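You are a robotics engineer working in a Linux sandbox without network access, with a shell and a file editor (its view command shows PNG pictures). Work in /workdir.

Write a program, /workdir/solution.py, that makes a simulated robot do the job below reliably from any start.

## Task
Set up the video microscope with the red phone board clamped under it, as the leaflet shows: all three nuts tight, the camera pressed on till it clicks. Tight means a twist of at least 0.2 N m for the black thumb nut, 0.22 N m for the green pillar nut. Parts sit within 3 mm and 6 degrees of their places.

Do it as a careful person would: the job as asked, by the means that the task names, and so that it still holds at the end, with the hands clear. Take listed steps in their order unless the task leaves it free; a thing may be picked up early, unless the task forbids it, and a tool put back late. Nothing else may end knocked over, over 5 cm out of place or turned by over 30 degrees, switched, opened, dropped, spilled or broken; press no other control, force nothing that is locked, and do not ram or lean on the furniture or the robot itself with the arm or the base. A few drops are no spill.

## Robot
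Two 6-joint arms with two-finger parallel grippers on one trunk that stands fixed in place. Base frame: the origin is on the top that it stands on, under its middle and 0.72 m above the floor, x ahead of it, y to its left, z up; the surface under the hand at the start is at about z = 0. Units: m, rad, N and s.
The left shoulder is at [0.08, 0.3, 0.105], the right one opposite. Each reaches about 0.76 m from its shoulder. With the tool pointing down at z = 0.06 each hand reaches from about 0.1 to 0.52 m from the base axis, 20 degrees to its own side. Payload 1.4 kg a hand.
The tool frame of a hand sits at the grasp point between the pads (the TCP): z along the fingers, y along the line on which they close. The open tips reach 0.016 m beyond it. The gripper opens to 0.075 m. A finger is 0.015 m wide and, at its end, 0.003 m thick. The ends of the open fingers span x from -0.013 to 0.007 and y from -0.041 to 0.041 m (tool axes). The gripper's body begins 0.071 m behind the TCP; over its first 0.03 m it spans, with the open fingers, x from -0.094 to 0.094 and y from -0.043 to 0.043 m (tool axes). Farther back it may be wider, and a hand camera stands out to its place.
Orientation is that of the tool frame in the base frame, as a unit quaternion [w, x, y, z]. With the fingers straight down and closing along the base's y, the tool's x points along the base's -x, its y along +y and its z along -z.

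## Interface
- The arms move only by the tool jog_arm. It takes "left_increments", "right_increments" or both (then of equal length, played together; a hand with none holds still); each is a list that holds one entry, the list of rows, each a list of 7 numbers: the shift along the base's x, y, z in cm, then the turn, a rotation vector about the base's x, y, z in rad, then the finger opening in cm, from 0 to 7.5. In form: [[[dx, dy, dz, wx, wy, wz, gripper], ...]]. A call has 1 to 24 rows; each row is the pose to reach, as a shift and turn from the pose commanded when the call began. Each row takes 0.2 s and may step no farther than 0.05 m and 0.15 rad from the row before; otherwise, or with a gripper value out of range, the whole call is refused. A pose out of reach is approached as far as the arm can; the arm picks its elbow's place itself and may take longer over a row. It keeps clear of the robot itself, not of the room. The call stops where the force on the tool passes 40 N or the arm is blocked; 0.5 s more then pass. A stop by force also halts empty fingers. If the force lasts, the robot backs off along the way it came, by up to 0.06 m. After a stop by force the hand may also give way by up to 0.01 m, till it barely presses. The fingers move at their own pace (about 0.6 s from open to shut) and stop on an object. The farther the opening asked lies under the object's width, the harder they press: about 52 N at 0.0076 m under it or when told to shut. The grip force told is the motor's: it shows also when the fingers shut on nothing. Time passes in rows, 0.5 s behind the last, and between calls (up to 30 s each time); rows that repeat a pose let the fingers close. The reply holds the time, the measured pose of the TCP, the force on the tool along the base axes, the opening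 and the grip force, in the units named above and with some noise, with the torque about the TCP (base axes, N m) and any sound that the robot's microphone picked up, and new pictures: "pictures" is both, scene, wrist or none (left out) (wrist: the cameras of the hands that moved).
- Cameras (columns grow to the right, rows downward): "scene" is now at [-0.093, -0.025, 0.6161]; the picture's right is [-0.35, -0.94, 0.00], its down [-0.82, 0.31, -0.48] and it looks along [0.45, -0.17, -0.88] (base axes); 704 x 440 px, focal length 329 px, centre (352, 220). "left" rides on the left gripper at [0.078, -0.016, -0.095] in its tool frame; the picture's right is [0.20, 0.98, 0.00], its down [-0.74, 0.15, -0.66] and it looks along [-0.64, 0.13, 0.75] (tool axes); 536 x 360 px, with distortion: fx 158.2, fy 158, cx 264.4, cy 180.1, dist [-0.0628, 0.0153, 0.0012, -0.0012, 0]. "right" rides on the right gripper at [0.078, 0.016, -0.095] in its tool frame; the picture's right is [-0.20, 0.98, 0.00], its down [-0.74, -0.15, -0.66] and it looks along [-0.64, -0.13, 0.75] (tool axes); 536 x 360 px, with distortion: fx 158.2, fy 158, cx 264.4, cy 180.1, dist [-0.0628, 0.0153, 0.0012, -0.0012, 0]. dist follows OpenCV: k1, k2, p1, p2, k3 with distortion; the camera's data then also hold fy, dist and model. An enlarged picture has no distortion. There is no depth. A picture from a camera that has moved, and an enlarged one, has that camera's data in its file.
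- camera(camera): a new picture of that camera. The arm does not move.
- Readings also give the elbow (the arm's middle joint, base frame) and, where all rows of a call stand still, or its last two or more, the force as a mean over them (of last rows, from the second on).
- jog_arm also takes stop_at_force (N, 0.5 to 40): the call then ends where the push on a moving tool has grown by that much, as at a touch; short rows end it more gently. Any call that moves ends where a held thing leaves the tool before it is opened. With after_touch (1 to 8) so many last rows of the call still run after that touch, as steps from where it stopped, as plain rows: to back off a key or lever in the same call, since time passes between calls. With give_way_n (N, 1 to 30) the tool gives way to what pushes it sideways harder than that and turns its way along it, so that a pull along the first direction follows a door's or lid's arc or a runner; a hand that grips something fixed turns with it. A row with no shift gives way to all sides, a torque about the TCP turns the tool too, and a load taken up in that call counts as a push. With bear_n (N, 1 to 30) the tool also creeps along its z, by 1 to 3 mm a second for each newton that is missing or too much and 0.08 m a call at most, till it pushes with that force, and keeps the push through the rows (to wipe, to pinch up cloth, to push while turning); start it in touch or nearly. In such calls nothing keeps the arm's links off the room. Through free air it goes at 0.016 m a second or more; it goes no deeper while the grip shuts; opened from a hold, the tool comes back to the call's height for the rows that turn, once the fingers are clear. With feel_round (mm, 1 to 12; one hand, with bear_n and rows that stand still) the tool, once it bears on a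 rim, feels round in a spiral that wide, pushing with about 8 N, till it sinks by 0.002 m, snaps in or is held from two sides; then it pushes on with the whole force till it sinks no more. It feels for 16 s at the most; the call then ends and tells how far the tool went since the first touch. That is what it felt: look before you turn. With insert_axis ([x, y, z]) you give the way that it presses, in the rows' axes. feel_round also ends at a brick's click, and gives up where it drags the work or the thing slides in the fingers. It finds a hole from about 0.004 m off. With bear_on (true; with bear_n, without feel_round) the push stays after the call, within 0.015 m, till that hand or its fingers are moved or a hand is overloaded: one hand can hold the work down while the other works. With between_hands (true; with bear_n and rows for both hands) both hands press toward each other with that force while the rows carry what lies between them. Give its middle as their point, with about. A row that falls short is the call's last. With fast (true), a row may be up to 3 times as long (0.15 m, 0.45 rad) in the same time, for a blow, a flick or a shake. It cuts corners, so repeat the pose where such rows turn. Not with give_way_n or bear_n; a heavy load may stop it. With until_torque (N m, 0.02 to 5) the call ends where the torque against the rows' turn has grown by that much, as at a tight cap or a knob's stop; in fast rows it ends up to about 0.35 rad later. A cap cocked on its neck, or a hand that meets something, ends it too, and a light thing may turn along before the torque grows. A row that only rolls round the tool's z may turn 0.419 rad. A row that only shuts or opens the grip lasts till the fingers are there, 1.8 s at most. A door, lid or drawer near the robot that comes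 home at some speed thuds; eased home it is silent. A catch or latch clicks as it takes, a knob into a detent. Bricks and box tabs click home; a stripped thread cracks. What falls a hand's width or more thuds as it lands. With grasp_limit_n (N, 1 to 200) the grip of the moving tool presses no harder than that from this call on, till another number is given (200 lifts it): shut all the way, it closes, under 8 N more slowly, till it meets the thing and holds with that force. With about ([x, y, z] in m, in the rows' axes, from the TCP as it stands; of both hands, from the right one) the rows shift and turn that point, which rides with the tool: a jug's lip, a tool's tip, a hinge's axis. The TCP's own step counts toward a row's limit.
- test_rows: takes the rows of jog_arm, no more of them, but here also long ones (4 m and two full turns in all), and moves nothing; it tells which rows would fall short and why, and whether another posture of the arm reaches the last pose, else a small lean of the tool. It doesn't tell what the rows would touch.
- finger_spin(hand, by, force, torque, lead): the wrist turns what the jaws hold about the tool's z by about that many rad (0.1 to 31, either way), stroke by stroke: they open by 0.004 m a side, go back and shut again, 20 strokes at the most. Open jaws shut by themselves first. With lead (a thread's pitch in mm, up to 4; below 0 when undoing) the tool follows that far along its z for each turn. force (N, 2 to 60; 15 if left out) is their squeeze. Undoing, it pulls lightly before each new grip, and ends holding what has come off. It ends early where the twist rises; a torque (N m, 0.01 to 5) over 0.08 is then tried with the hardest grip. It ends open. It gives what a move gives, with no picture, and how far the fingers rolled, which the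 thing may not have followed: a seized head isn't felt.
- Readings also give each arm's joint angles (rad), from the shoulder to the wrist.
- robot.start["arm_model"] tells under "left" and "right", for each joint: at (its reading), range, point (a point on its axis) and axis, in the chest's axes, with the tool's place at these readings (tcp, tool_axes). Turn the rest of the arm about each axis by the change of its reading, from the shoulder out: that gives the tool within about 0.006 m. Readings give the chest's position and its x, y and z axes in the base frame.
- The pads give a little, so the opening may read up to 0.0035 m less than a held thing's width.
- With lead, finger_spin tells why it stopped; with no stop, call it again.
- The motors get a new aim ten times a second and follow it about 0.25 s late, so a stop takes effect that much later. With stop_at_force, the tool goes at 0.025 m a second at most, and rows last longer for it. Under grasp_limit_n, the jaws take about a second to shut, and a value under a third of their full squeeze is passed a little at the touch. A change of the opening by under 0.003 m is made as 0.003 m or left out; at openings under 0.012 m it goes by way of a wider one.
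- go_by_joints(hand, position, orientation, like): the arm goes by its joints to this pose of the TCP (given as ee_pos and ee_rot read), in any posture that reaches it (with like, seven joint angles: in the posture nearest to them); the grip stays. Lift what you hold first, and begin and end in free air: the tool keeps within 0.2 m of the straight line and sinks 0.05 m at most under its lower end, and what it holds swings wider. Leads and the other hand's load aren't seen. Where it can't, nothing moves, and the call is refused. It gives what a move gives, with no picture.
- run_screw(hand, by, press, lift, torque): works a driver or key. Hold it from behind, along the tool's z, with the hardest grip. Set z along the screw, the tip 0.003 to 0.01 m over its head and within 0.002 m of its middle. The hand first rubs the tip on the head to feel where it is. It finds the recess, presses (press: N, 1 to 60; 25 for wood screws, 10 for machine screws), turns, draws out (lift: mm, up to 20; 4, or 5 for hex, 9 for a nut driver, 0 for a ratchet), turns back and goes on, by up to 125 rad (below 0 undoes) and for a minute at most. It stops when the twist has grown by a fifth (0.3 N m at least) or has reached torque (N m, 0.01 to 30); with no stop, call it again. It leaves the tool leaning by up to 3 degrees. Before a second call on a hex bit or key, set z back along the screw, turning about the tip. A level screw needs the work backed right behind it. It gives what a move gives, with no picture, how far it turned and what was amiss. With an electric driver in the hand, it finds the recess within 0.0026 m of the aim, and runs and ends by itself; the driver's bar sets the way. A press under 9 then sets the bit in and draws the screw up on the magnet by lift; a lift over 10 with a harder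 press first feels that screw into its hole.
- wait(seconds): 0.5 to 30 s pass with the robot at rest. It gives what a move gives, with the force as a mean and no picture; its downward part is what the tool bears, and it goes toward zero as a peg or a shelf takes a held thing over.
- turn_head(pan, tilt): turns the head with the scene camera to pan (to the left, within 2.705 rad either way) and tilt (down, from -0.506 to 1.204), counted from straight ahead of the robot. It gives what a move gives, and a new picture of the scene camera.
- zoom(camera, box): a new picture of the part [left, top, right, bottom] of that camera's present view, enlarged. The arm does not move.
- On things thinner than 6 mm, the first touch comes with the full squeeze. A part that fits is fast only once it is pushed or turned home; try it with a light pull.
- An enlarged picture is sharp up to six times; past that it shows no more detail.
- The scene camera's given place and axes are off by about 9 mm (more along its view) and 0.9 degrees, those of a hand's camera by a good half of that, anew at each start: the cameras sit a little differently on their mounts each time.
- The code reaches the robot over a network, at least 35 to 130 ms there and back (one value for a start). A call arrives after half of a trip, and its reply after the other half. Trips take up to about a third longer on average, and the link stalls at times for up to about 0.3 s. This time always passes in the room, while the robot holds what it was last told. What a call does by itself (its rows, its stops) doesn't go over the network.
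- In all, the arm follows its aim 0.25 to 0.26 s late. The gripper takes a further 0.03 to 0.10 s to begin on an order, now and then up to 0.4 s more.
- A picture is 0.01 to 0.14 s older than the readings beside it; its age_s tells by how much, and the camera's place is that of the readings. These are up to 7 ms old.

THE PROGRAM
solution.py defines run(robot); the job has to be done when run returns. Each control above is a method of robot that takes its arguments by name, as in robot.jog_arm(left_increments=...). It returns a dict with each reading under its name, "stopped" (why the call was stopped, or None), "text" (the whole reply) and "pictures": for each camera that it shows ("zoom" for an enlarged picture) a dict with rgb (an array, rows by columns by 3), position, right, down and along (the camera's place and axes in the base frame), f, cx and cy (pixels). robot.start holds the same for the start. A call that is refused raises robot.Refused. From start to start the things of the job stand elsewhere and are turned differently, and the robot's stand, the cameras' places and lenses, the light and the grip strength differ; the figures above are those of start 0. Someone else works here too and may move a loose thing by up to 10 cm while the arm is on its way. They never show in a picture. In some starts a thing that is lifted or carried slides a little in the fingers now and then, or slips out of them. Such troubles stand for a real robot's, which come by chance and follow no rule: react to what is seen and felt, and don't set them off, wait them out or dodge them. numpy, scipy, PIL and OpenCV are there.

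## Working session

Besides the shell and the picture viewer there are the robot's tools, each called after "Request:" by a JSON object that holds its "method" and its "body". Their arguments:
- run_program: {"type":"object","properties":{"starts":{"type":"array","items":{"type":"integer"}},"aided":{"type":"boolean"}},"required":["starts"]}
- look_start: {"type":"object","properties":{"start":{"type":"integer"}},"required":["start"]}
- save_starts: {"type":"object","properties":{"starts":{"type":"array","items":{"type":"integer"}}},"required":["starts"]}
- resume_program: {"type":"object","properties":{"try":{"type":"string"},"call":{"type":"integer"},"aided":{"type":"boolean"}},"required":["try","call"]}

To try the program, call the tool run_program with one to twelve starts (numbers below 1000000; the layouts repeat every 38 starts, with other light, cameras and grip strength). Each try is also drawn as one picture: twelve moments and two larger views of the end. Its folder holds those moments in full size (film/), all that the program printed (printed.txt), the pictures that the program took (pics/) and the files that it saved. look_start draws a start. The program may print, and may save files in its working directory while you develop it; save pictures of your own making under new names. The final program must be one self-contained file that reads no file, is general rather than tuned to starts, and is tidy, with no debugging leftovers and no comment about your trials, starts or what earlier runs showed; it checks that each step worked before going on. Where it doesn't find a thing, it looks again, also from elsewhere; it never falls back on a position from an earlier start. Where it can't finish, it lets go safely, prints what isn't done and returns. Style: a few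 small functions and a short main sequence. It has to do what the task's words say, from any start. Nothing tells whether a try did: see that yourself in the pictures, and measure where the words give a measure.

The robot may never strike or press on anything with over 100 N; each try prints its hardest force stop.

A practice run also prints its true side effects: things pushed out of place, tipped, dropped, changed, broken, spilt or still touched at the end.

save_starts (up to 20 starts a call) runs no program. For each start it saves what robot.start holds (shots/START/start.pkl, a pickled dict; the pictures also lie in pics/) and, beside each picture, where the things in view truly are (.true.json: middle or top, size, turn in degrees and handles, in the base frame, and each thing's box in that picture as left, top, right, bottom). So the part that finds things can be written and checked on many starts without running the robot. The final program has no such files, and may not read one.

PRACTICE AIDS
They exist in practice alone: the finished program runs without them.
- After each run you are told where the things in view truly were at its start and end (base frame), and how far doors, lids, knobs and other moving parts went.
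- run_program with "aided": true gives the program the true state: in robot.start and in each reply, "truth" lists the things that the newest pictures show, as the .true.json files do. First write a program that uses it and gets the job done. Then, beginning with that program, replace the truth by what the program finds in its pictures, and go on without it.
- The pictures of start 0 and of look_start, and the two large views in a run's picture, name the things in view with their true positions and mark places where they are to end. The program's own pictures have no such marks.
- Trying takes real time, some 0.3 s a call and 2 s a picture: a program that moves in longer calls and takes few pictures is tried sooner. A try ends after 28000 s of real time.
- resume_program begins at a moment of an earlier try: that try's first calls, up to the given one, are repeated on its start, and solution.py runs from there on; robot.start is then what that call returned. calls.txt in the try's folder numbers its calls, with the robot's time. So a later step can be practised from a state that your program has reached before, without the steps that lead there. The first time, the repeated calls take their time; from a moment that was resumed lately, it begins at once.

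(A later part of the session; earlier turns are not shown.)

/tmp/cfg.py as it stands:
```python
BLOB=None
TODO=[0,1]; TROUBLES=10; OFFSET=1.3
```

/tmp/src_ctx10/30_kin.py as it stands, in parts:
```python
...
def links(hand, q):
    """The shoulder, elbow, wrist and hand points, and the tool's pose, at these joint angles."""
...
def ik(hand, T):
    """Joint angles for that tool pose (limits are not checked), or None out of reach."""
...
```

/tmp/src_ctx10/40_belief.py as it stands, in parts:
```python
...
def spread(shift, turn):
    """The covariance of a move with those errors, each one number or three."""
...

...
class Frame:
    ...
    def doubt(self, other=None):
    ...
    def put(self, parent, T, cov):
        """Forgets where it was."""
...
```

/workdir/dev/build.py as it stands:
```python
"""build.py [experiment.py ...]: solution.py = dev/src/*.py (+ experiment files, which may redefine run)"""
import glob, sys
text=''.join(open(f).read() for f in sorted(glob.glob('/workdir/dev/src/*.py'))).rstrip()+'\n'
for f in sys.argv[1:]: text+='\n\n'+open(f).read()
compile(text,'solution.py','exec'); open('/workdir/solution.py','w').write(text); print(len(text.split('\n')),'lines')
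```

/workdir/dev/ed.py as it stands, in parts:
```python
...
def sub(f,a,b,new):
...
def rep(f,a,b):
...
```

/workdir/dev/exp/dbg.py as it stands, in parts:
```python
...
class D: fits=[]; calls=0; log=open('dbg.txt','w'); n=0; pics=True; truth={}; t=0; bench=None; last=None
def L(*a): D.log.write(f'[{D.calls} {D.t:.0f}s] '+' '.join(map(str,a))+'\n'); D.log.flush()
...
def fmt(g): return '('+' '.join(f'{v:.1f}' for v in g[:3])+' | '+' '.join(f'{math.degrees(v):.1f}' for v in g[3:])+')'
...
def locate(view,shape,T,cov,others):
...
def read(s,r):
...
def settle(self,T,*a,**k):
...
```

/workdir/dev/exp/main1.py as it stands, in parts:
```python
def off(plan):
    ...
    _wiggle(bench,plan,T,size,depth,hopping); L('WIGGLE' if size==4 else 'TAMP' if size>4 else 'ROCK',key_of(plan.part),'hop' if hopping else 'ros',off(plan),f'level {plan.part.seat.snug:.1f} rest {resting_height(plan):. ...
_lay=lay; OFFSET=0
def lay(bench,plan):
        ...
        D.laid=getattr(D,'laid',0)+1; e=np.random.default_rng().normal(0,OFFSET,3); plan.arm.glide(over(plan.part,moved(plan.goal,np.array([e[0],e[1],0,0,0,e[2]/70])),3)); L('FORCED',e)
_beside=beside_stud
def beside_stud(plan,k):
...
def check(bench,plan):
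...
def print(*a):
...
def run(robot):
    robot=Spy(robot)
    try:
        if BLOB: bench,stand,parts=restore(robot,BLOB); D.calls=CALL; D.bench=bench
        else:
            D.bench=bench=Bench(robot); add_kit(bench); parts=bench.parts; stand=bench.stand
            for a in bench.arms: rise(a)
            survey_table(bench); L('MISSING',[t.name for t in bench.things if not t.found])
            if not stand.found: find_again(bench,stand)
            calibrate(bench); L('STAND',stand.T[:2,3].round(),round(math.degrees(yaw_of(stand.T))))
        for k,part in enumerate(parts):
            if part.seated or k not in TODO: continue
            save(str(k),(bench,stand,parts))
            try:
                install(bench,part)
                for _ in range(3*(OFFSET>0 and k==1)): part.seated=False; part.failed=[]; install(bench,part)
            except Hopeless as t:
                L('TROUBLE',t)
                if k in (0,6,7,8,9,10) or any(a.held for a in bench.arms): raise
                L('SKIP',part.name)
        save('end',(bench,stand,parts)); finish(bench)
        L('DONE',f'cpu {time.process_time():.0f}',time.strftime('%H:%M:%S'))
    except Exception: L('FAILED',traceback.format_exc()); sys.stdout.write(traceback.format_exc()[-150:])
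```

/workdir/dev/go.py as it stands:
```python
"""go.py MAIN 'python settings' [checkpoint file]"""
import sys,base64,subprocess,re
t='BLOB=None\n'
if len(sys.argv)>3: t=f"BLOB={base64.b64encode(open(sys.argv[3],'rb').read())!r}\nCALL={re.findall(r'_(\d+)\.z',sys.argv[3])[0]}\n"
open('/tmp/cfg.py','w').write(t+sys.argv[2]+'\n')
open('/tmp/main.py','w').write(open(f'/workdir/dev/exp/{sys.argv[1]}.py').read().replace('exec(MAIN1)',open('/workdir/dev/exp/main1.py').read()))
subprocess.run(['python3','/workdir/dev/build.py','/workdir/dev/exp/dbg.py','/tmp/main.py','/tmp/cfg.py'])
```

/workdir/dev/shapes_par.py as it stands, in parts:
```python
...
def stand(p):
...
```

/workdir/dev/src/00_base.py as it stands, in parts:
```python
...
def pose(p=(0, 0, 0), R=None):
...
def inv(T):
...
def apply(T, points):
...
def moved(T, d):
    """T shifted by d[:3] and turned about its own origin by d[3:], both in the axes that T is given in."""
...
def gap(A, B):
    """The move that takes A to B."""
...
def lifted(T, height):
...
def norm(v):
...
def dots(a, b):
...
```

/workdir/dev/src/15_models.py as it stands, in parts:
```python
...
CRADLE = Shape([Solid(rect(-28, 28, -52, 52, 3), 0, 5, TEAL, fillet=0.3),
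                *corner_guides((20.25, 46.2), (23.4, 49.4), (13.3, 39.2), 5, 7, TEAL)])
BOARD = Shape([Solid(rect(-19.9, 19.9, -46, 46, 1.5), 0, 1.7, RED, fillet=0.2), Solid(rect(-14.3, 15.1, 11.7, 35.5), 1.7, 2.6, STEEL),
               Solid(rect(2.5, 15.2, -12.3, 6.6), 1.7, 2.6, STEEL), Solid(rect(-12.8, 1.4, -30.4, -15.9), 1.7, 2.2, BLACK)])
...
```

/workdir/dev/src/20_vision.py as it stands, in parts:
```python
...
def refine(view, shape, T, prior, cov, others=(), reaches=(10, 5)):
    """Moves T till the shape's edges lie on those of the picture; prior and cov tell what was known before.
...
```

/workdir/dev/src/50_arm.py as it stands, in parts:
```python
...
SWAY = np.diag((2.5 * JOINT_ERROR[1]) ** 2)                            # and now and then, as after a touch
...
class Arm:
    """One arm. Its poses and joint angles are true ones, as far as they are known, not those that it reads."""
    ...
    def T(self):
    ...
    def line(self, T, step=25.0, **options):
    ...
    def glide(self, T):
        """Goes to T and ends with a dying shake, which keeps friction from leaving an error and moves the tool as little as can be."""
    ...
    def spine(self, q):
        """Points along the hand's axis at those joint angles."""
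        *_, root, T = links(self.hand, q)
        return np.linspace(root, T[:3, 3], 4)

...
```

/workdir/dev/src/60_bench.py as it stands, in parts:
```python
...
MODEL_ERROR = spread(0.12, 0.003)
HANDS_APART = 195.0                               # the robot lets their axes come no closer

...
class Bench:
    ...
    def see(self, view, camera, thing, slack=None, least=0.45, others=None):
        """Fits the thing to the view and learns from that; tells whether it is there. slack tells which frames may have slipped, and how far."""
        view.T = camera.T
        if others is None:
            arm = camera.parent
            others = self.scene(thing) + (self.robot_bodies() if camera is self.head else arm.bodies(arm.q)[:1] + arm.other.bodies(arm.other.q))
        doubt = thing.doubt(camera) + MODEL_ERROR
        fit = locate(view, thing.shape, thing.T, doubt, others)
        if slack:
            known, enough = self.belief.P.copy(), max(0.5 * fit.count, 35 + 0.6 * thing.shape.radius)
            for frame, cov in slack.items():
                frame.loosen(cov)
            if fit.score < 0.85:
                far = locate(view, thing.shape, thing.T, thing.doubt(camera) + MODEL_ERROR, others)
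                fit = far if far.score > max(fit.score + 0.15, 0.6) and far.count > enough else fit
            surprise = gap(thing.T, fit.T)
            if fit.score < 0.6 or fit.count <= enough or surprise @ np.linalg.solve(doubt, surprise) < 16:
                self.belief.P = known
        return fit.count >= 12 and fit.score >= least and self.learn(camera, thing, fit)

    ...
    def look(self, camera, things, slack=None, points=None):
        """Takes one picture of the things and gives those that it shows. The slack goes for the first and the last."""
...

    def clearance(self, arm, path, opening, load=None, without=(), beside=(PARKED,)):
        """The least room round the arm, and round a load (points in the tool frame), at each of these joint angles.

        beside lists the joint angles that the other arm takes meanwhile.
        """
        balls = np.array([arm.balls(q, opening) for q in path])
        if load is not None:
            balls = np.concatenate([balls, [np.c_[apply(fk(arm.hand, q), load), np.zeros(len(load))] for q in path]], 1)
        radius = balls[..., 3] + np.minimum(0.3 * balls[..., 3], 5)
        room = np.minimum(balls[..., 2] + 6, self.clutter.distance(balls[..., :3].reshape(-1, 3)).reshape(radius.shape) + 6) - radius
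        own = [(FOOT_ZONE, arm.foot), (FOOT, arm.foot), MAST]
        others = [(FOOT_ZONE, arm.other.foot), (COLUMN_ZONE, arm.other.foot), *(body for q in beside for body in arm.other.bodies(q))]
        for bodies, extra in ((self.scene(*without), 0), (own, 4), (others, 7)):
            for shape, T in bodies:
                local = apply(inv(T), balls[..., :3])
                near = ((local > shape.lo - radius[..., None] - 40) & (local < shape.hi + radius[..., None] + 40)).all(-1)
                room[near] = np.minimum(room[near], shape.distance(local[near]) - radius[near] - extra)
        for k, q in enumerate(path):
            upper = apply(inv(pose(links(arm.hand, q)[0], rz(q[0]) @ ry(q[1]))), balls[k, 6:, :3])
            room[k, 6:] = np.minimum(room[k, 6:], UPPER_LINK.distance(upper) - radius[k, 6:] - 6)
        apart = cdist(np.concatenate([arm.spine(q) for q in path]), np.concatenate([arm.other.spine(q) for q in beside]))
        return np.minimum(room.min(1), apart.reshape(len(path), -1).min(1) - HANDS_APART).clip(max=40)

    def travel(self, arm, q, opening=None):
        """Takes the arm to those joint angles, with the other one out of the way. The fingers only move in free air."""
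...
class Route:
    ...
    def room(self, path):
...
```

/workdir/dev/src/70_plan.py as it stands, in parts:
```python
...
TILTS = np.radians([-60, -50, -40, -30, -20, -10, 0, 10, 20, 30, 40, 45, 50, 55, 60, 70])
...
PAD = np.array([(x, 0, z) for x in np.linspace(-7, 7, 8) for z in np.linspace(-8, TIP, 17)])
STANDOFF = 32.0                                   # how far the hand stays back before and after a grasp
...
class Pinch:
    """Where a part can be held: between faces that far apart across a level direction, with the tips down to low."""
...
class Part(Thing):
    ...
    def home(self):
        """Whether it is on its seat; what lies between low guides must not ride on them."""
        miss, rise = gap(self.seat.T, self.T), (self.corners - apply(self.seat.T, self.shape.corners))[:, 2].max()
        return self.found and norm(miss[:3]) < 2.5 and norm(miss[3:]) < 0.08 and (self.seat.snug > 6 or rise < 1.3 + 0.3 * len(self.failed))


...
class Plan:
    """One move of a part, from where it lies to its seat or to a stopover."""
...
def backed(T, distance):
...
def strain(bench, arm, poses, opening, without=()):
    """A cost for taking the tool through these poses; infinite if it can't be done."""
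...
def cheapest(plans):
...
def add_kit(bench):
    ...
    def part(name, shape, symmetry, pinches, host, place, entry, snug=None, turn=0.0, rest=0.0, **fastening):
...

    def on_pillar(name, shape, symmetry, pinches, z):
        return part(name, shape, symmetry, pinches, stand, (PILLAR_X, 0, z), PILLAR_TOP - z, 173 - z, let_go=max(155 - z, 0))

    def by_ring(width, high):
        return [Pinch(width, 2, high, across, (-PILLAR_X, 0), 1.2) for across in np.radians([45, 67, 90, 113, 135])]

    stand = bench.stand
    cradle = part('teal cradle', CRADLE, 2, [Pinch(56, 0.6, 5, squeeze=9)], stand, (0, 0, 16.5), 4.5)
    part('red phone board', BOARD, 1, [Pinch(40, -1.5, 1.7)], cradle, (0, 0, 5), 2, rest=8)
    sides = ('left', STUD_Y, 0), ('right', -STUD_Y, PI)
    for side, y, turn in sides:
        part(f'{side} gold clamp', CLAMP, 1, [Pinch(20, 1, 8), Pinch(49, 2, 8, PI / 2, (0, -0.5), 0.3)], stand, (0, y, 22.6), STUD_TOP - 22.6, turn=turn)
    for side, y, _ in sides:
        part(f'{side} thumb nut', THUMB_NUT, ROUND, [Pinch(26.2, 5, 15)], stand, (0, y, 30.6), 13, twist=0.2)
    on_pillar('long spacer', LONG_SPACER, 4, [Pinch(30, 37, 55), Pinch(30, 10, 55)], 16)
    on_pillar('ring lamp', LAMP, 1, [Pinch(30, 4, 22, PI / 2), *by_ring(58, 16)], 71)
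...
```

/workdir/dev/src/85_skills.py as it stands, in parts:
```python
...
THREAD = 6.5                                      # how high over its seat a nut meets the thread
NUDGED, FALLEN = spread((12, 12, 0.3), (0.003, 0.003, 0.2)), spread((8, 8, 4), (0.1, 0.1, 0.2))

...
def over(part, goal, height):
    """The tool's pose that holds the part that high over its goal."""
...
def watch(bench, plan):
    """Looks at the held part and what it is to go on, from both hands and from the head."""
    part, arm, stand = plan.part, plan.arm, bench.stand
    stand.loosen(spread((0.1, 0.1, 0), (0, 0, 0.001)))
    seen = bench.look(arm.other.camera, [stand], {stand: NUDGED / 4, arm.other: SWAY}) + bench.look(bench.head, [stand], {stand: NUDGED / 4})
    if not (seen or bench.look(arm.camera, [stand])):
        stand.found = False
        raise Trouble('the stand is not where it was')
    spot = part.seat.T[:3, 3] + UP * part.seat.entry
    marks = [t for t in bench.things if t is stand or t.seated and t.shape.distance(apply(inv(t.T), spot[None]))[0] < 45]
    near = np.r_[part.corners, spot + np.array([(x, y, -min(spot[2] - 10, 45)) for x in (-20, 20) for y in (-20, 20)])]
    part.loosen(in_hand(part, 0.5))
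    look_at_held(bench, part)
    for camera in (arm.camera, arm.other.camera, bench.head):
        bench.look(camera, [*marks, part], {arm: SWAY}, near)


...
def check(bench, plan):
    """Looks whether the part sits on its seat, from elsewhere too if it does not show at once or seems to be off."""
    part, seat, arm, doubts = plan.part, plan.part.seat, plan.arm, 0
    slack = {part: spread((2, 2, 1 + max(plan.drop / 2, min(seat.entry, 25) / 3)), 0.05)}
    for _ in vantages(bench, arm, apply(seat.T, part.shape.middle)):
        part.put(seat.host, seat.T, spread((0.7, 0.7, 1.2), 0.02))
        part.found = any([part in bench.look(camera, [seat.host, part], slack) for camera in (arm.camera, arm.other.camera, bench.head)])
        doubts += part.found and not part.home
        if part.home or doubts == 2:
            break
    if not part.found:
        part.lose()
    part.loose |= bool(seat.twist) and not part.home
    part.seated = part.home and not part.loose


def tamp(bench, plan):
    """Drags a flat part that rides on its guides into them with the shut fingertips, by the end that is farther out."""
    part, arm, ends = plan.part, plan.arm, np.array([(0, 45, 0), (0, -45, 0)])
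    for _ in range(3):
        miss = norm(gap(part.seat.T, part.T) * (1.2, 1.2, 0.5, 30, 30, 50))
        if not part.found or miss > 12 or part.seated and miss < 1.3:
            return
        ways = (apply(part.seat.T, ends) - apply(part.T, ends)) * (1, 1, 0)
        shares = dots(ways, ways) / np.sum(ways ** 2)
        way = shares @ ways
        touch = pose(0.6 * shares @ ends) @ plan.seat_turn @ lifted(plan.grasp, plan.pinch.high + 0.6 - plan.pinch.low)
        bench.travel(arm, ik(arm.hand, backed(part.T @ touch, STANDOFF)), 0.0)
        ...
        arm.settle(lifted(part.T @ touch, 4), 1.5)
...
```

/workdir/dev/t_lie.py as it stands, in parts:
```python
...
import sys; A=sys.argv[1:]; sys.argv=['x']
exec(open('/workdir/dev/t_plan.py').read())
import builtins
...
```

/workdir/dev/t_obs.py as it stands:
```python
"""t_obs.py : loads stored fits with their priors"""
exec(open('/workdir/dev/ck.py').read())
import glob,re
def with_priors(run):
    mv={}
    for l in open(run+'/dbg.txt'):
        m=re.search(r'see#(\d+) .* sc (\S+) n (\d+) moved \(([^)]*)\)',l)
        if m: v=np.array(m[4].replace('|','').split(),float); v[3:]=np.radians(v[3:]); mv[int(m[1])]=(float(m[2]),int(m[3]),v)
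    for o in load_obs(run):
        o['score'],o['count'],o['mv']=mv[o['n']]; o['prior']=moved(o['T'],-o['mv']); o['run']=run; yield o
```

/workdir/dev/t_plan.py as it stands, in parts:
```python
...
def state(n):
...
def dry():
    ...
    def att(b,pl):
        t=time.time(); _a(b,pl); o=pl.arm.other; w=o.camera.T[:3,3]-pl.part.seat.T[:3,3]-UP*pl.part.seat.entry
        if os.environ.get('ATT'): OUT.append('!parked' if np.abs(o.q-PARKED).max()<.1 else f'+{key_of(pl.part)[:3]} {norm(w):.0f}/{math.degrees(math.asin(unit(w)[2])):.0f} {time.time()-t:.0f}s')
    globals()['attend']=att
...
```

View /workdir/m.png

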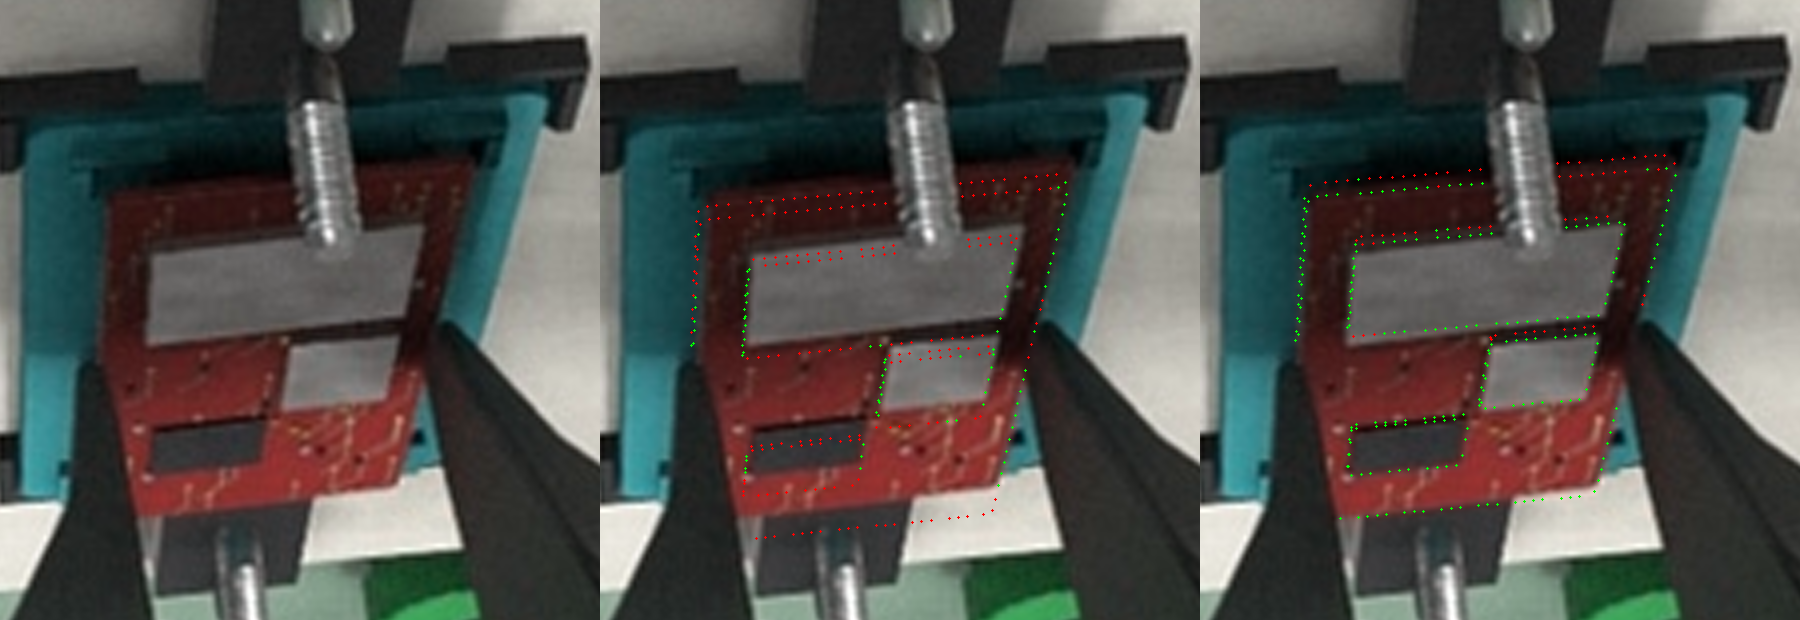

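```bash
cd /workdir; cat > /tmp/a.py <<'E'
exec(open('/workdir/dev/t_obs.py').read())
for run in sorted(glob.glob('runs/042_*')):
  out=[]
  for o in with_priors(run):
    if o['shape']!='BOARD' or o['cam']=='scene': continue
    v=o['view']; T=o['prior']; way=T[:3,3]-v.T[:3,3]
    if norm(way)>200: continue
    f=refine(v,BOARD,o['T'],o['T'],spread(6,0.06),o['others'],(4,4,4))
    g=gap(T,f.T); loc=apply(inv(v.T),f.T[:3,3])
    out.append(f"#{o['n']}{o['cam'][0]} z{T[2,3]:.0f} d{norm(way):.1f}>{norm(loc):.1f} ({f.score:.2f})")
  print(run,'; '.join(out[:34]))
E
OMP_NUM_THREADS=1 python3 /tmp/a.py
```

```text
runs/042_start11 #64l z8 d164.6>163.7 (0.89); #65l z8 d149.3>149.9 (0.90); #66l z37 d138.2>138.8 (0.93); #70l z49 d138.6>138.3 (0.90); #73l z51 d138.5>138.2 (0.89); #82l z29 d138.4>138.1 (0.91); #85l z29 d138.2>138.1 (0.90); #94l z24 d138.3>138.2 (0.94); #97l z24 d138.3>138.2 (0.94); #106l z24 d138.4>138.3 (0.92); #109l z24 d138.4>137.8 (0.93); #117l z21 d162.8>162.5 (0.99); #127l z23 d171.8>172.3 (0.99); #129l z21 d170.3>170.2 (0.99); #132r z22 d175.4>176.9 (0.93); #133r z22 d158.3>158.6 (0.96); #135r z21 d150.3>150.0 (0.95); #140l z23 d167.8>171.6 (0.99); #141l z22 d150.0>150.6 (0.99); #142l z32 d138.7>139.5 (0.90); #146l z46 d139.5>139.8 (0.89); #149l z47 d139.6>139.9 (0.90); #158l z29 d139.8>139.5 (0.91); #161l z29 d139.8>139.5 (0.90); #170l z24 d139.8>139.7 (0.94); #173l z24 d139.8>139.7 (0.94); #182l z23 d139.9>139.4 (0.95); #185l z23 d139.8>139.5 (0.96); #194l z23 d139.8>139.4 (0.94); #197l z23 d139.7>139.5 (0.95); #206l z24 d139.8>139.4 (0.93); #209l z24 d139.8>139.5 (0.94); #218l z24 d139.8>139.4 (0.93); #221l z24 d139.7>139.8 (0.95)
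runs/042_start14 #82l z8 d165.5>169.3 (0.85); #83l z8 d148.3>148.0 (0.88); #84l z35 d138.1>137.2 (0.89); #87l z49 d137.7>137.3 (0.88); #90l z51 d137.5>137.1 (0.90); #95l z28 d137.5>136.9 (0.85); #98l z28 d137.4>137.0 (0.86); #103l z24 d137.6>137.2 (0.87); #106l z24 d137.5>137.1 (0.86); #111l z24 d137.5>137.0 (0.89); #114l z24 d137.3>137.1 (0.89); #119l z21 d160.2>160.5 (0.99); #125l z24 d171.8>169.3 (1.00); #127l z21 d170.2>168.2 (1.00); #133l z23 d181.3>176.8 (0.98); #135l z22 d180.0>178.0 (0.98); #141l z23 d187.2>183.7 (0.99); #143l z22 d185.9>183.4 (0.98); #152r z23 d165.1>163.3 (0.96); #153r z23 d150.0>150.7 (0.96); #155r z22 d139.8>139.6 (0.96); #160r z21 d167.2>165.4 (0.98); #161r z22 d149.5>150.1 (0.95); #162r z35 d137.7>137.6 (0.87); #166r z50 d138.3>138.2 (0.85); #169r z52 d138.5>138.1 (0.87); #178r z29 d138.3>137.5 (0.89); #181r z30 d138.4>137.7 (0.88); #190r z25 d138.3>137.5 (0.89); #193r z27 d138.1>137.5 (0.90); #202r z24 d138.1>137.5 (0.87); #205r z27 d137.8>136.8 (0.91); #214r z24 d137.8>136.7 (0.89); #217r z27 d137.6>136.9 (0.90)
runs/042_start5 #81r z8 d164.4>162.3 (0.94); #82r z8 d146.4>146.2 (0.95); #83l z8 d159.9>160.9 (0.94); #84r z8 d162.4>160.0 (0.91); #85r z8 d145.5>146.1 (0.88); #86r z37 d132.7>133.0 (0.84); #90r z51 d133.1>133.0 (0.84); #93r z50 d133.0>132.9 (0.84); #102r z30 d133.1>133.0 (0.82); #105r z32 d133.1>133.0 (0.82); #114r z25 d133.1>132.7 (0.81); #117r z26 d133.1>132.7 (0.80); #126r z25 d133.0>132.9 (0.80); #129r z26 d133.0>132.9 (0.80); #137r z21 d163.2>160.2 (0.90); #147r z24 d166.7>162.4 (0.98); #149r z22 d168.8>165.9 (0.96); #152l z21 d161.6>163.2 (0.93); #153l z21 d143.7>143.6 (0.95); #155l z22 d135.3>135.7 (0.94); #158l z22 d154.8>154.7 (0.96); #159l z22 d141.1>141.6 (0.94); #161l z22 d136.0>136.5 (0.94); #164l z21 d153.8>153.8 (0.95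); #165l z21 d140.7>141.1 (0.95); #167l z22 d137.4>137.7 (0.95)
runs/042_start8 #63l z8 d153.9>155.7 (0.97); #64l z8 d139.4>139.3 (0.95); #65l z35 d128.1>127.9 (0.86); #68l z47 d128.3>127.8 (0.83); #71l z45 d128.2>127.9 (0.84); #76l z28 d128.0>127.7 (0.82); #79l z28 d128.0>127.7 (0.83); #84l z24 d128.0>127.4 (0.84); #87l z24 d128.0>127.4 (0.84); #92l z21 d153.2>152.3 (0.93); #95l z22 d157.9>156.8 (0.94); #96l z22 d141.0>140.3 (0.96); #98l z21 d130.0>129.9 (0.96); #101r z22 d159.9>156.0 (0.97); #102r z23 d141.3>141.9 (0.96); #104r z21 d131.5>132.9 (0.96); #109l z23 d159.6>160.6 (0.91); #110l z23 d141.3>141.6 (0.90); #112l z21 d133.2>131.9 (0.87); #117r z23 d156.7>156.6 (0.92); #118r z23 d139.9>140.5 (0.91); #120r z21 d126.3>128.0 (0.92); #125l z23 d155.4>157.9 (0.93); #126l z22 d139.2>140.3 (0.81); #128l z21 d126.7>124.4 (0.90); #133r z23 d158.0>155.9 (0.97); #134r z23 d140.6>140.8 (0.96); #136r z21 d129.9>131.3 (0.97); #141l z23 d153.8>157.0 (0.35); #149l z23 d156.8>158.4 (0.91); #150l z22 d140.2>140.2 (0.90); #152l z21 d130.7>128.9 (0.93); #159r z21 d151.7>156.5 (0.78); #164r z23 d156.0>154.7 (0.93)
```

```bash
cd /workdir; cat > /tmp/a.py <<'E'
exec(open('/workdir/dev/t_obs.py').read())
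for o in with_priors('runs/042_start14'):
    if 224<=o['n']<=252: print(o['n'],o['cam'][0],o['name'][:9],'prior',o['prior'][:3,3],'fit',o['T'][:3,3],'cam',o['C'][:3,3])
E
OMP_NUM_THREADS=1 python3 /tmp/a.py; cat dev/src/40_belief.py
```

```text
224 l stand prior [275.49 -84.97   0.07] fit [275.99 -85.17   0.27] cam [225.93 314.93 202.96]
225 s stand prior [275.69 -85.07   0.01] fit [275.59 -84.87  -0.09] cam [-92.49 -43.31 628.31]
226 r red phone prior [276.15 -85.79  25.37] fit [276.15 -85.69  25.27] cam [ 258.81 -162.11  138.49]
227 r stand prior [275.67 -84.94  -0.03] fit [275.87 -83.34  -2.13] cam [ 258.79 -162.07  138.54]
228 r teal crad prior [275.05 -85.26  16.56] fit [274.95 -85.26  16.26] cam [ 259.02 -162.98  141.37]
229 r red phone prior [275.96 -87.16  27.81] fit [275.96 -87.16  27.71] cam [ 259.05 -162.5   141.77]
230 l stand prior [275.59 -84.97   0.02] fit [275.89 -85.07   0.22] cam [225.89 314.97 202.99]
231 l teal crad prior [275.11 -85.2   16.53] fit [275.11 -85.2   16.73] cam [225.91 314.98 202.99]
232 l red phone prior [276.04 -87.23  27.73] fit [276.74 -86.23  25.83] cam [225.94 314.94 202.98]
233 s stand prior [275.72 -85.02   0.02] fit [275.62 -84.92   0.02] cam [-92.48 -43.3  628.32]
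234 s teal crad prior [275.05 -85.23  16.54] fit [274.85 -85.33  16.44] cam [-92.48 -43.3  628.32]
235 s red phone prior [276.71 -85.9   25.97] fit [276.21 -86.2   25.47] cam [-92.48 -43.3  628.32]
236 l stand prior [275.63 -85.    -0.02] fit [276.13 -85.2    0.28] cam [225.83 314.89 202.99]
237 s stand prior [275.76 -85.15  -0.01] fit [275.66 -84.85  -0.11] cam [-92.48 -43.3  628.32]
238 r red phone prior [274.76 -85.3   25.54] fit [274.76 -85.4   25.64] cam [ 257.67 -160.77  139.43]
239 r stand prior [275.73 -85.03  -0.01] fit [276.53 -84.53  -2.21] cam [ 257.62 -160.79  139.37]
240 r teal crad prior [275.17 -85.29  16.49] fit [274.97 -85.39  16.39] cam [ 259.1  -161.12  142.15]
241 r red phone prior [274.31 -85.74  28.  ] fit [274.31 -85.74  28.1 ] cam [ 259.1  -160.6   142.47]
242 l stand prior [275.76 -84.99  -0.03] fit [276.06 -85.09   0.27] cam [225.81 314.92 203.01]
243 l teal crad prior [275.17 -85.34  16.45] fit [275.27 -85.24  16.75] cam [225.87 314.92 202.99]
244 l red phone prior [274.39 -85.75  28.06] fit [275.19 -84.65  25.96] cam [225.94 314.88 202.98]
245 s stand prior [275.82 -85.03  -0.01] fit [275.62 -84.93  -0.01] cam [-92.47 -43.3  628.33]
246 s teal crad prior [275.11 -85.29  16.49] fit [274.81 -85.39  16.39] cam [-92.46 -43.3  628.33]
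247 s red phone prior [275.13 -84.19  26.14] fit [274.43 -84.59  25.64] cam [-92.47 -43.3  628.33]
248 r teal crad prior [275.05 -85.31  16.56] fit [273.95 -85.01  18.56] cam [ 257.67 -160.17  168.71]
249 r red phone prior [275.05 -85.31  21.57] fit [277.45 -85.51  23.27] cam [ 260.34 -161.87  166.14]
250 l teal crad prior [275.07 -85.32  16.51] fit [275.37 -85.32  16.81] cam [225.73 314.87 203.  ]
251 l red phone prior [277.51 -85.39  23.1 ] fit [278.01 -85.19  22.8 ] cam [225.86 314.88 202.95]
252 s teal crad prior [275.16 -85.34  16.55] fit [274.86 -85.24  16.45] cam [-92.46 -43.3  628.33]
# ---------------------------------------------------------------- what is known, and how well

def lever(r):
    """Turns a rigid move about one point into the same move about a point r farther on."""
    return np.block([[np.eye(3), np.cross(r, np.eye(3))], [np.zeros((3, 3)), np.eye(3)]])


def both(R):
    return np.kron(np.eye(2), R)


def spread(shift, turn):
    """The covariance of a move with those errors, each one number or three."""
    return np.diag(np.r_[np.broadcast_to(shift, 3), np.broadcast_to(turn, 3)] ** 2)


class Belief:
    """A Kalman filter over the errors of the joint readings, of the cameras' mounts and of all things' poses."""
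    SIZE = 6 * 32

    def __init__(self):
        self.P, self.owners, self.used = np.zeros((self.SIZE, self.SIZE)), [], 0

    def claim(self, owner, cov):
        slot = slice(self.used, self.used + len(cov))
        self.P[slot, slot], self.used = cov, slot.stop
        self.owners.append(owner)
        return slot

    def observe(self, H, info, pull):
        """Takes in a measurement of H x, given as its information and that times its deviation."""
        gain = self.P @ H.T @ np.linalg.inv(np.eye(len(H)) + info @ H @ self.P @ H.T)
        change = gain @ pull
        self.P = self.P - gain @ info @ H @ self.P
        self.P = (self.P + self.P.T) / 2
        for owner in self.owners:
            owner.nudge(change[owner.slot])

    def fade(self, slot, kept, cov):
        """Keeps only that share of what is known in the slot, and adds new doubt."""
        self.P[slot] *= np.reshape(kept, (-1, 1))
        self.P[:, slot] *= kept
        self.P[slot, slot] += cov


class Frame:
    """An uncertain pose that rides on a parent frame (None: the base)."""

    def __init__(self, belief, parent, local, cov):
        self.belief, self.parent, self.local, self.slot = belief, parent, local, belief.claim(self, cov)

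    @property
    def T(self):
        return self.local if self.parent is None else self.parent.T @ self.local

    def nudge(self, change):
        self.local = moved(self.local, change)

    def slope(self, other=None):
        """How its pose moves with each of the filter's unknowns, in the base frame or as seen from another."""
        H = np.zeros((6, Belief.SIZE))
        H[:, self.slot] = np.eye(6) if self.parent is None else both(self.parent.T[:3, :3])
        for frame, sign in ((self.parent, 1), (other, -1)):
            if frame is not None:
                H += sign * lever(self.T[:3, 3] - frame.T[:3, 3]) @ frame.slope()
        return H

    def doubt(self, other=None):
        H = self.slope(other)
        return H @ self.belief.P @ H.T

    def loosen(self, cov):
        self.belief.fade(self.slot, 1.0, cov)

    def put(self, parent, T, cov):
        """Forgets where it was."""
        self.parent, self.local = parent, T if parent is None else inv(parent.T) @ T
        self.belief.fade(self.slot, 0.0, cov)

    def attach(self, parent):
        """From now on it rides on that frame."""
        back, A = np.eye(4) if parent is None else inv(parent.T), np.eye(Belief.SIZE)
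        A[self.slot] = both(back[:3, :3]) @ self.slope(parent)
        self.belief.P = A @ self.belief.P @ A.T
        self.parent, self.local = parent, back @ self.T
```

```bash
cd /workdir; cp -r dev/src /tmp/src_ctx11; cat > /tmp/e.py <<'E'
exec(open('/workdir/dev/ed.py').read())
# slack is spent once
rep('60','''        """Fits the thing to the view and learns from that; tells whether it is there. slack tells which frames may have slipped, and how far."""''',
'''        """Fits the thing to the view and learns from that; tells whether it is there.

        slack tells which frames may have slipped, and how far; it is emptied when the view shows that they have.
        """''')
sub('60','''            if fit.score < 0.85:
                far =''','''        return fit.count >= 12''','''            wide = thing.doubt(camera) + MODEL_ERROR
            if fit.score < 0.85:
                far = locate(view, thing.shape, thing.T, wide, others)
                fit = far if far.score > max(fit.score + 0.15, 0.6) and far.count > enough else fit
            surprise = gap(thing.T, fit.T)
            if fit.score < 0.6 or fit.count <= enough or surprise @ (np.linalg.inv(doubt) - np.linalg.inv(wide)) @ surprise < 14:
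                self.belief.P = known
            else:
                slack.clear()
''')
rep('60','''    def clearance(self''','''    def look_round(self, arm, things, slack, points=None):
        """Looks from both hands and from the head. If one of them finds a slip, those before it look again."""
        cameras, shown = [arm.camera, arm.other.camera, self.head], []
        for k, camera in enumerate(cameras):
            unused = bool(slack)
            shown += self.look(camera, things, slack, points)
            if unused and not slack:
                cameras += cameras[:k]
        return shown

    def clearance(self''')
rep('85','''    for camera in (arm.camera, arm.other.camera, bench.head):
        bench.look(camera, [*marks, part], {arm: SWAY}, near)''','''    bench.look_round(arm, [*marks, part], {arm: SWAY}, near)''')
rep('85','''    slack = {part: spread((2, 2, 1 + max(plan.drop / 2, min(seat.entry, 25) / 3)), 0.05)}''','''    astray = spread((2, 2, 1 + max(plan.drop / 2, min(seat.entry, 25) / 3)), 0.05)''')
rep('85','''any([part in bench.look(camera, [seat.host, part], slack) for camera in (arm.camera, arm.other.camera, bench.head)])''','''part in bench.look_round(arm, [seat.host, part], {part: astray})''')
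# guard between the arms
rep('60','''HANDS_APART = 195.0                               # the robot lets their axes come no closer''','''GIRTH = np.repeat([74.0, 97.5], [8, 4])           # the robot keeps its arms apart as if their spines were this thick''')
rep('60','''        apart = cdist(np.concatenate([arm.spine(q) for q in path]), np.concatenate([arm.other.spine(q) for q in beside]))
        return np.minimum(room.min(1), apart.reshape(len(path), -1).min(1) - HANDS_APART).clip(max=40)''','''        apart = cdist(np.concatenate([arm.spine(q) for q in path]), np.concatenate([arm.other.spine(q) for q in beside]))
        apart = apart - np.tile(GIRTH, len(path))[:, None] - np.tile(GIRTH, len(beside))
        return np.minimum(room.min(1), 2 * apart.reshape(len(path), -1).min(1)).clip(max=40)''')
rep('50','''        """Points along the hand's axis at those joint angles."""
        *_, root, T = links(self.hand, q)
        return np.linspace(root, T[:3, 3], 4)''','''        """Points along the upper arm, the forearm and the hand at those joint angles."""
        shoulder, elbow, wrist, root, T = links(self.hand, q)
        return np.r_[np.linspace(shoulder, elbow, 5)[:-1], np.linspace(elbow, wrist, 4), np.linspace(root, T[:3, 3], 4)]''')
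rep('70','Pinch(56, 0.6, 5, squeeze=9)','Pinch(56, 0.6, 5, squeeze=6)')
rep('70','rise < 1.3 + 0.3 * len(self.failed))','rise < 1.3 + 0.4 * len(self.failed))')
# nudge
s=open('/workdir/dev/src/85_skills.py').read()
s=s[:s.index('def tamp(')]+'''def pushers(bench, part, point, way):
    """Ways for fingertips to stand against that point of a seated flat part's edge, just over the blocks of the clamps.

    One finger of the open hand takes a long side; the nearly shut hand takes an end, astride the stud.
    """
    low, opening = STAND_DECK - part.seat.T[2, 3], 13 if way[1] else part.pinches[0].width + 9
    for arm, side, tilt in product(bench.arms, (1, -1), TILTS[4:]):
        pinch = Pinch(opening, low, low + 2.5)
        tool = pinch.tool(side, tilt)
        pad = apply(tool, PAD)
        reach = (pad[pad[:, 2] < pinch.high] @ way).max() if way[1] else -opening / 2
        yield Plan(part, arm, pinch, pose(point - reach * way) @ tool, abs(tilt))


def push_edge(bench, part, point, way, distance):
    """Pushes a flat part that way, from that distance till that point of its edge is in its place."""
    def costed(plan):
        end = part.seat.T @ plan.grasp
        start = pose(-(distance + 4) * ahead) @ end
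        return replace(plan, cost=plan.cost + strain(bench, plan.arm, [end, start, backed(start, STANDOFF)], plan.pinch.width, [part, part.seat.host][:1 + (part.shape is BOARD)]))

    ahead = part.seat.T[:3, :3] @ way
    for plan in cheapest(map(costed, pushers(bench, part, point, way)))[:1]:
        arm, start = plan.arm, pose(-(distance + 4) * way) @ plan.grasp
        bench.travel(arm, ik(arm.hand, backed(part.seat.T @ start, STANDOFF)), plan.pinch.width)
        for height in (8, 0):
            bench.look(arm.camera, [bench.stand], {arm: SWAY})
            arm.settle(lifted(part.seat.T @ start, height), np.array([1.5, 1.5, 0.7]) + height)
        for beyond in (2, 3.5, 5, 6.5):
            arm.line(part.seat.T @ pose(beyond * way) @ plan.grasp, 0.8)
            if gap(part.seat.T @ plan.grasp, arm.T)[:3] @ ahead > 0.8:
                break
        arm.line(lifted(part.seat.T @ start, 2), 3.0)
        arm.line(backed(arm.aimed, STANDOFF), 8.0)
        return arm


def nudge(bench, plan):
    """Pushes a flat part that rides on its guides in between them, each time where its edge stands out most."""
    part, (x, y, _) = plan.part, plan.part.shape.hi
    points = np.array([(0, y, 0), (0, -y, 0), *((side * x, along, 0) for side in (1, -1) for along in (0, 22, -22))])
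    ways = -np.sign(points) * np.where(points[:, :1], (1, 0, 0), (0, 1, 0))
    for _ in range(6):
        out = dots(points - apply(inv(part.seat.T) @ part.T, points), ways) - np.abs(points[:, 1] * ways[:, 0]) / 100
        if part.seated or not part.found or out.max() > 9:
            return
        k = np.argmax(out + bench.chance.normal(0, 0.25, len(out)))
        check(bench, replace(plan, arm=push_edge(bench, part, points[k], ways[k], max(out[k], 0)) or plan.arm))


'''
open('/workdir/dev/src/85_skills.py','w').write(s)
rep('85',"NUDGED, FALLEN =","STAND_DECK = 22.9                                 # just over the blocks of the clamps\nNUDGED, FALLEN =")
rep('90','        tamp(bench, plan)','        nudge(bench, plan)')
E
python3 /tmp/e.py; cat dev/ed.py; grep -n "tamp" dev/*.py dev/exp/main1.py dev/exp/dbg.py | cut -c1-160
```

```text
def P(f): return f if '/' in f else next(__import__('glob').iglob('/workdir/dev/src/'+f+'*'))
def sub(f,a,b,new):
    f=P(f); s=open(f).read(); assert s.count(a)==1,(f,a,s.count(a)); i=s.index(a); j=s.index(b,i+1) if b else len(s); open(f,'w').write(s[:i]+new+s[j:])
def rep(f,a,b):
    f=P(f); s=open(f).read(); assert s.count(a)==1,(f,a,s.count(a)); open(f,'w').write(s.replace(a,b))
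dev/t_plan.py:26:    global screw_down,print,choose,check,tamp,wiggle
```

```bash
cd /workdir; cat > /tmp/e.py <<'E'
exec(open('/workdir/dev/ed.py').read())
rep('85',"plan.pinch.width, [part, part.seat.host][:1 + (part.shape is BOARD)]))","plan.pinch.width, [part]))")
f='/workdir/dev/exp/main1.py'
sub(f,'_lay=lay; OFFSET=0','_beside=','''_lay=lay; OFFSET=0; D.forced=[]
def force(plan,h):
    if OFFSET and D.forced.count(plan.part.name)<(1 if plan.part.shape is BOARD else REPEAT):
        D.forced.append(plan.part.name); e=np.random.default_rng().normal(0,OFFSET,3); plan.arm.glide(over(plan.part,moved(plan.goal,np.array([e[0],e[1],0,0,0,e[2]/70])),h)); L('FORCED',e); return True
def lay(bench,plan):
    n=D.calls; _lay(bench,plan); L('LAID',D.calls-n,off(plan)); force(plan,3)
_enter=enter; _slide=slide; REPEAT=1
def enter(bench,plan):
    D.skip=plan.part.shape is CRADLE and force(plan,5.5)
    if not D.skip: _enter(bench,plan)
def slide(bench,plan):
    if not D.skip: _slide(bench,plan)
_push=push_edge
def push_edge(bench,part,point,way,distance):
    L('PUSH',point[:2],f'{distance:.1f}'); _l=Arm.line
    def line(s,T,step=25.0,**k):
        _l(s,T,step,**k)
        if step==0.8: L('    pushed',s.hand[0],fmt(gap(T,s.T)),'F',s.force)
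    Arm.line=line
    try: return _push(bench,part,point,way,distance)
    finally: Arm.line=_l
''')
rep(f,"range(3*(OFFSET>0 and k==1))","range((REPEAT-1)*(OFFSET>0 and k==0))")
E
python3 /tmp/e.py; cat > /tmp/a.py <<'E'
import sys; N=sys.argv[1:]; sys.argv=sys.argv[:1]
exec(open('/workdir/dev/t_plan.py').read()); import builtins
S=[(n,state(n)) for n in N]; dry()
for n,(b,parts) in S:
    out=[]; D.rows=0; t=time.time()
    for p in parts[:2]:
        p.put(p.seat.host,p.seat.T,spread(.3,.003)); p.seated=p.found=True; x,y,_=p.shape.hi
        for pt,w in [((0,y,0),(0,-1,0)),((0,-y,0),(0,1,0)),((x,22,0),(-1,0,0)),((x,-22,0),(-1,0,0)),((-x,22,0),(1,0,0)),((-x,-22,0),(1,0,0))]:
            OUT=[]
            try: a=push_edge(b,p,np.array(pt),np.array(w),3.0); out.append((a.hand[0]+'%.0f'%math.degrees(math.acos(-a.T[2,2])) if a else 'NONE')+''.join(OUT))
            except Trouble as e: out.append('!'+str(e))
    builtins.print(n,b.stand.T[:2,3].round(),out,f'{time.time()-t:.0f}s',flush=True)
E
export OMP_NUM_THREADS=1; (python3 /tmp/a.py 0 1 2 3 4 5 6 7 8 9 2>&1 | tail -12 > /tmp/o1) & python3 /tmp/a.py 10 11 12 13 14 15 16 17 18 19 2>&1 | tail -12; wait; cat /tmp/o1
```

```text
10 [276. -85.] ['l0', 'r0', 'r10', 'r10', 'r10', 'r0', 'l0', 'r0', 'r0', 'r0', 'r0', 'r0'] 7s
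11 [276.  16.] ['l0', 'l0', 'l10', 'l0', 'r0', 'l0', 'l0', 'l0', 'r0', 'l0', 'r0', 'l0'] 11s
12 [276.  16.] ['l0', 'l0', 'l10', 'l0', 'r0', 'l0', 'l0', 'l0', 'r0', 'l0', 'r0', 'l0'] 10s
13 [276. -84.] ['l0', 'r0', 'r10', 'r10', 'r10', 'r0', 'l0', 'r0', 'r0', 'r0', 'r0', 'r0'] 7s
14 [276. -85.] ['l0', 'r0', 'r10', 'r10', 'r10', 'r0', 'l0', 'r0', 'r0', 'r0', 'r0', 'r0'] 8s
15 [278.  16.] ['l0', 'l0', 'l10', 'l0', 'r0', 'l0', 'l0', 'l0', 'r0', 'l0', 'r0', 'l0'] 10s
16 [276. 114.] ['l0', 'r0', 'l10', 'l10', 'l0', 'l10', 'l0', 'r0', 'l0', 'l0', 'l0', 'l0'] 8s
17 [276. -85.] ['l0', 'r0', 'r10', 'r10', 'r10', 'r0', 'l0', 'r0', 'r0', 'r0', 'r0', 'r0'] 7s
18 [279. -85.] ['l0', 'r0', 'r10', 'r10', 'r10', 'r0', 'l0', 'r0', 'r0', 'r0', 'r0', 'r0'] 8s
19 [277. 114.] ['l0', 'r0', 'l10', 'l10', 'l0', 'l10', 'l0', 'l0', 'l0', 'l0', 'l0', 'l0'] 8s
0 [277. -86.] ['l0', 'r0', 'r10', 'r10', 'r10', 'r0', 'l0', 'r0', 'r0', 'r0', 'r0', 'r0'] 7s
1 [ 276. -384.] ['r0', 'r0', 'r10', 'r10', 'r10', 'r10', 'r0', 'r0', 'r0', 'r0', 'r0', 'r0'] 10s
2 [ 279. -135.] ['r0', 'r0', 'r10', 'r10', 'r10', 'r10', 'r0', 'r0', 'r0', 'r0', 'r0', 'r0'] 10s
3 [276. -85.] ['l0', 'r0', 'r10', 'r10', 'r10', 'r0', 'l0', 'r0', 'r0', 'r0', 'r0', 'r0'] 7s
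4 [ 278. -136.] ['r0', 'r0', 'r10', 'r10', 'r10', 'r10', 'r0', 'r0', 'r0', 'r0', 'r0', 'r0'] 10s
5 [ 176. -184.] ['r0', 'r0', 'r10', 'r10', 'r10', 'r0', 'r0', 'r0', 'r0', 'r0', 'r0', 'r0'] 8s
6 [276. -86.] ['l0', 'r0', 'r10', 'r10', 'r10', 'r0', 'l0', 'r0', 'r0', 'r0', 'r0', 'r0'] 7s
7 [ 277. -184.] ['r0', 'r0', 'r10', 'r10', 'r10', 'r10', 'r0', 'r0', 'r0', 'r0', 'r0', 'r0'] 9s
8 [276. -85.] ['l0', 'r0', 'r10', 'r10', 'r10', 'r0', 'l0', 'r0', 'r0', 'r0', 'r0', 'r0'] 7s
9 [279. -85.] ['l0', 'r0', 'r10', 'r10', 'r10', 'r0', 'l0', 'r0', 'r0', 'r0', 'r0', 'r0'] 7s
```

```bash
cd /workdir; python3 dev/go.py main1 "TODO=[0,1]; TROUBLES=6; OFFSET=1.5; REPEAT=2"; export OMP_NUM_THREADS=1; (ATT=1 nice python3 dev/t_plan.py 5 8 7 16 2 > /tmp/dry1.txt 2>&1 &)
```

```text
2584 lines
```

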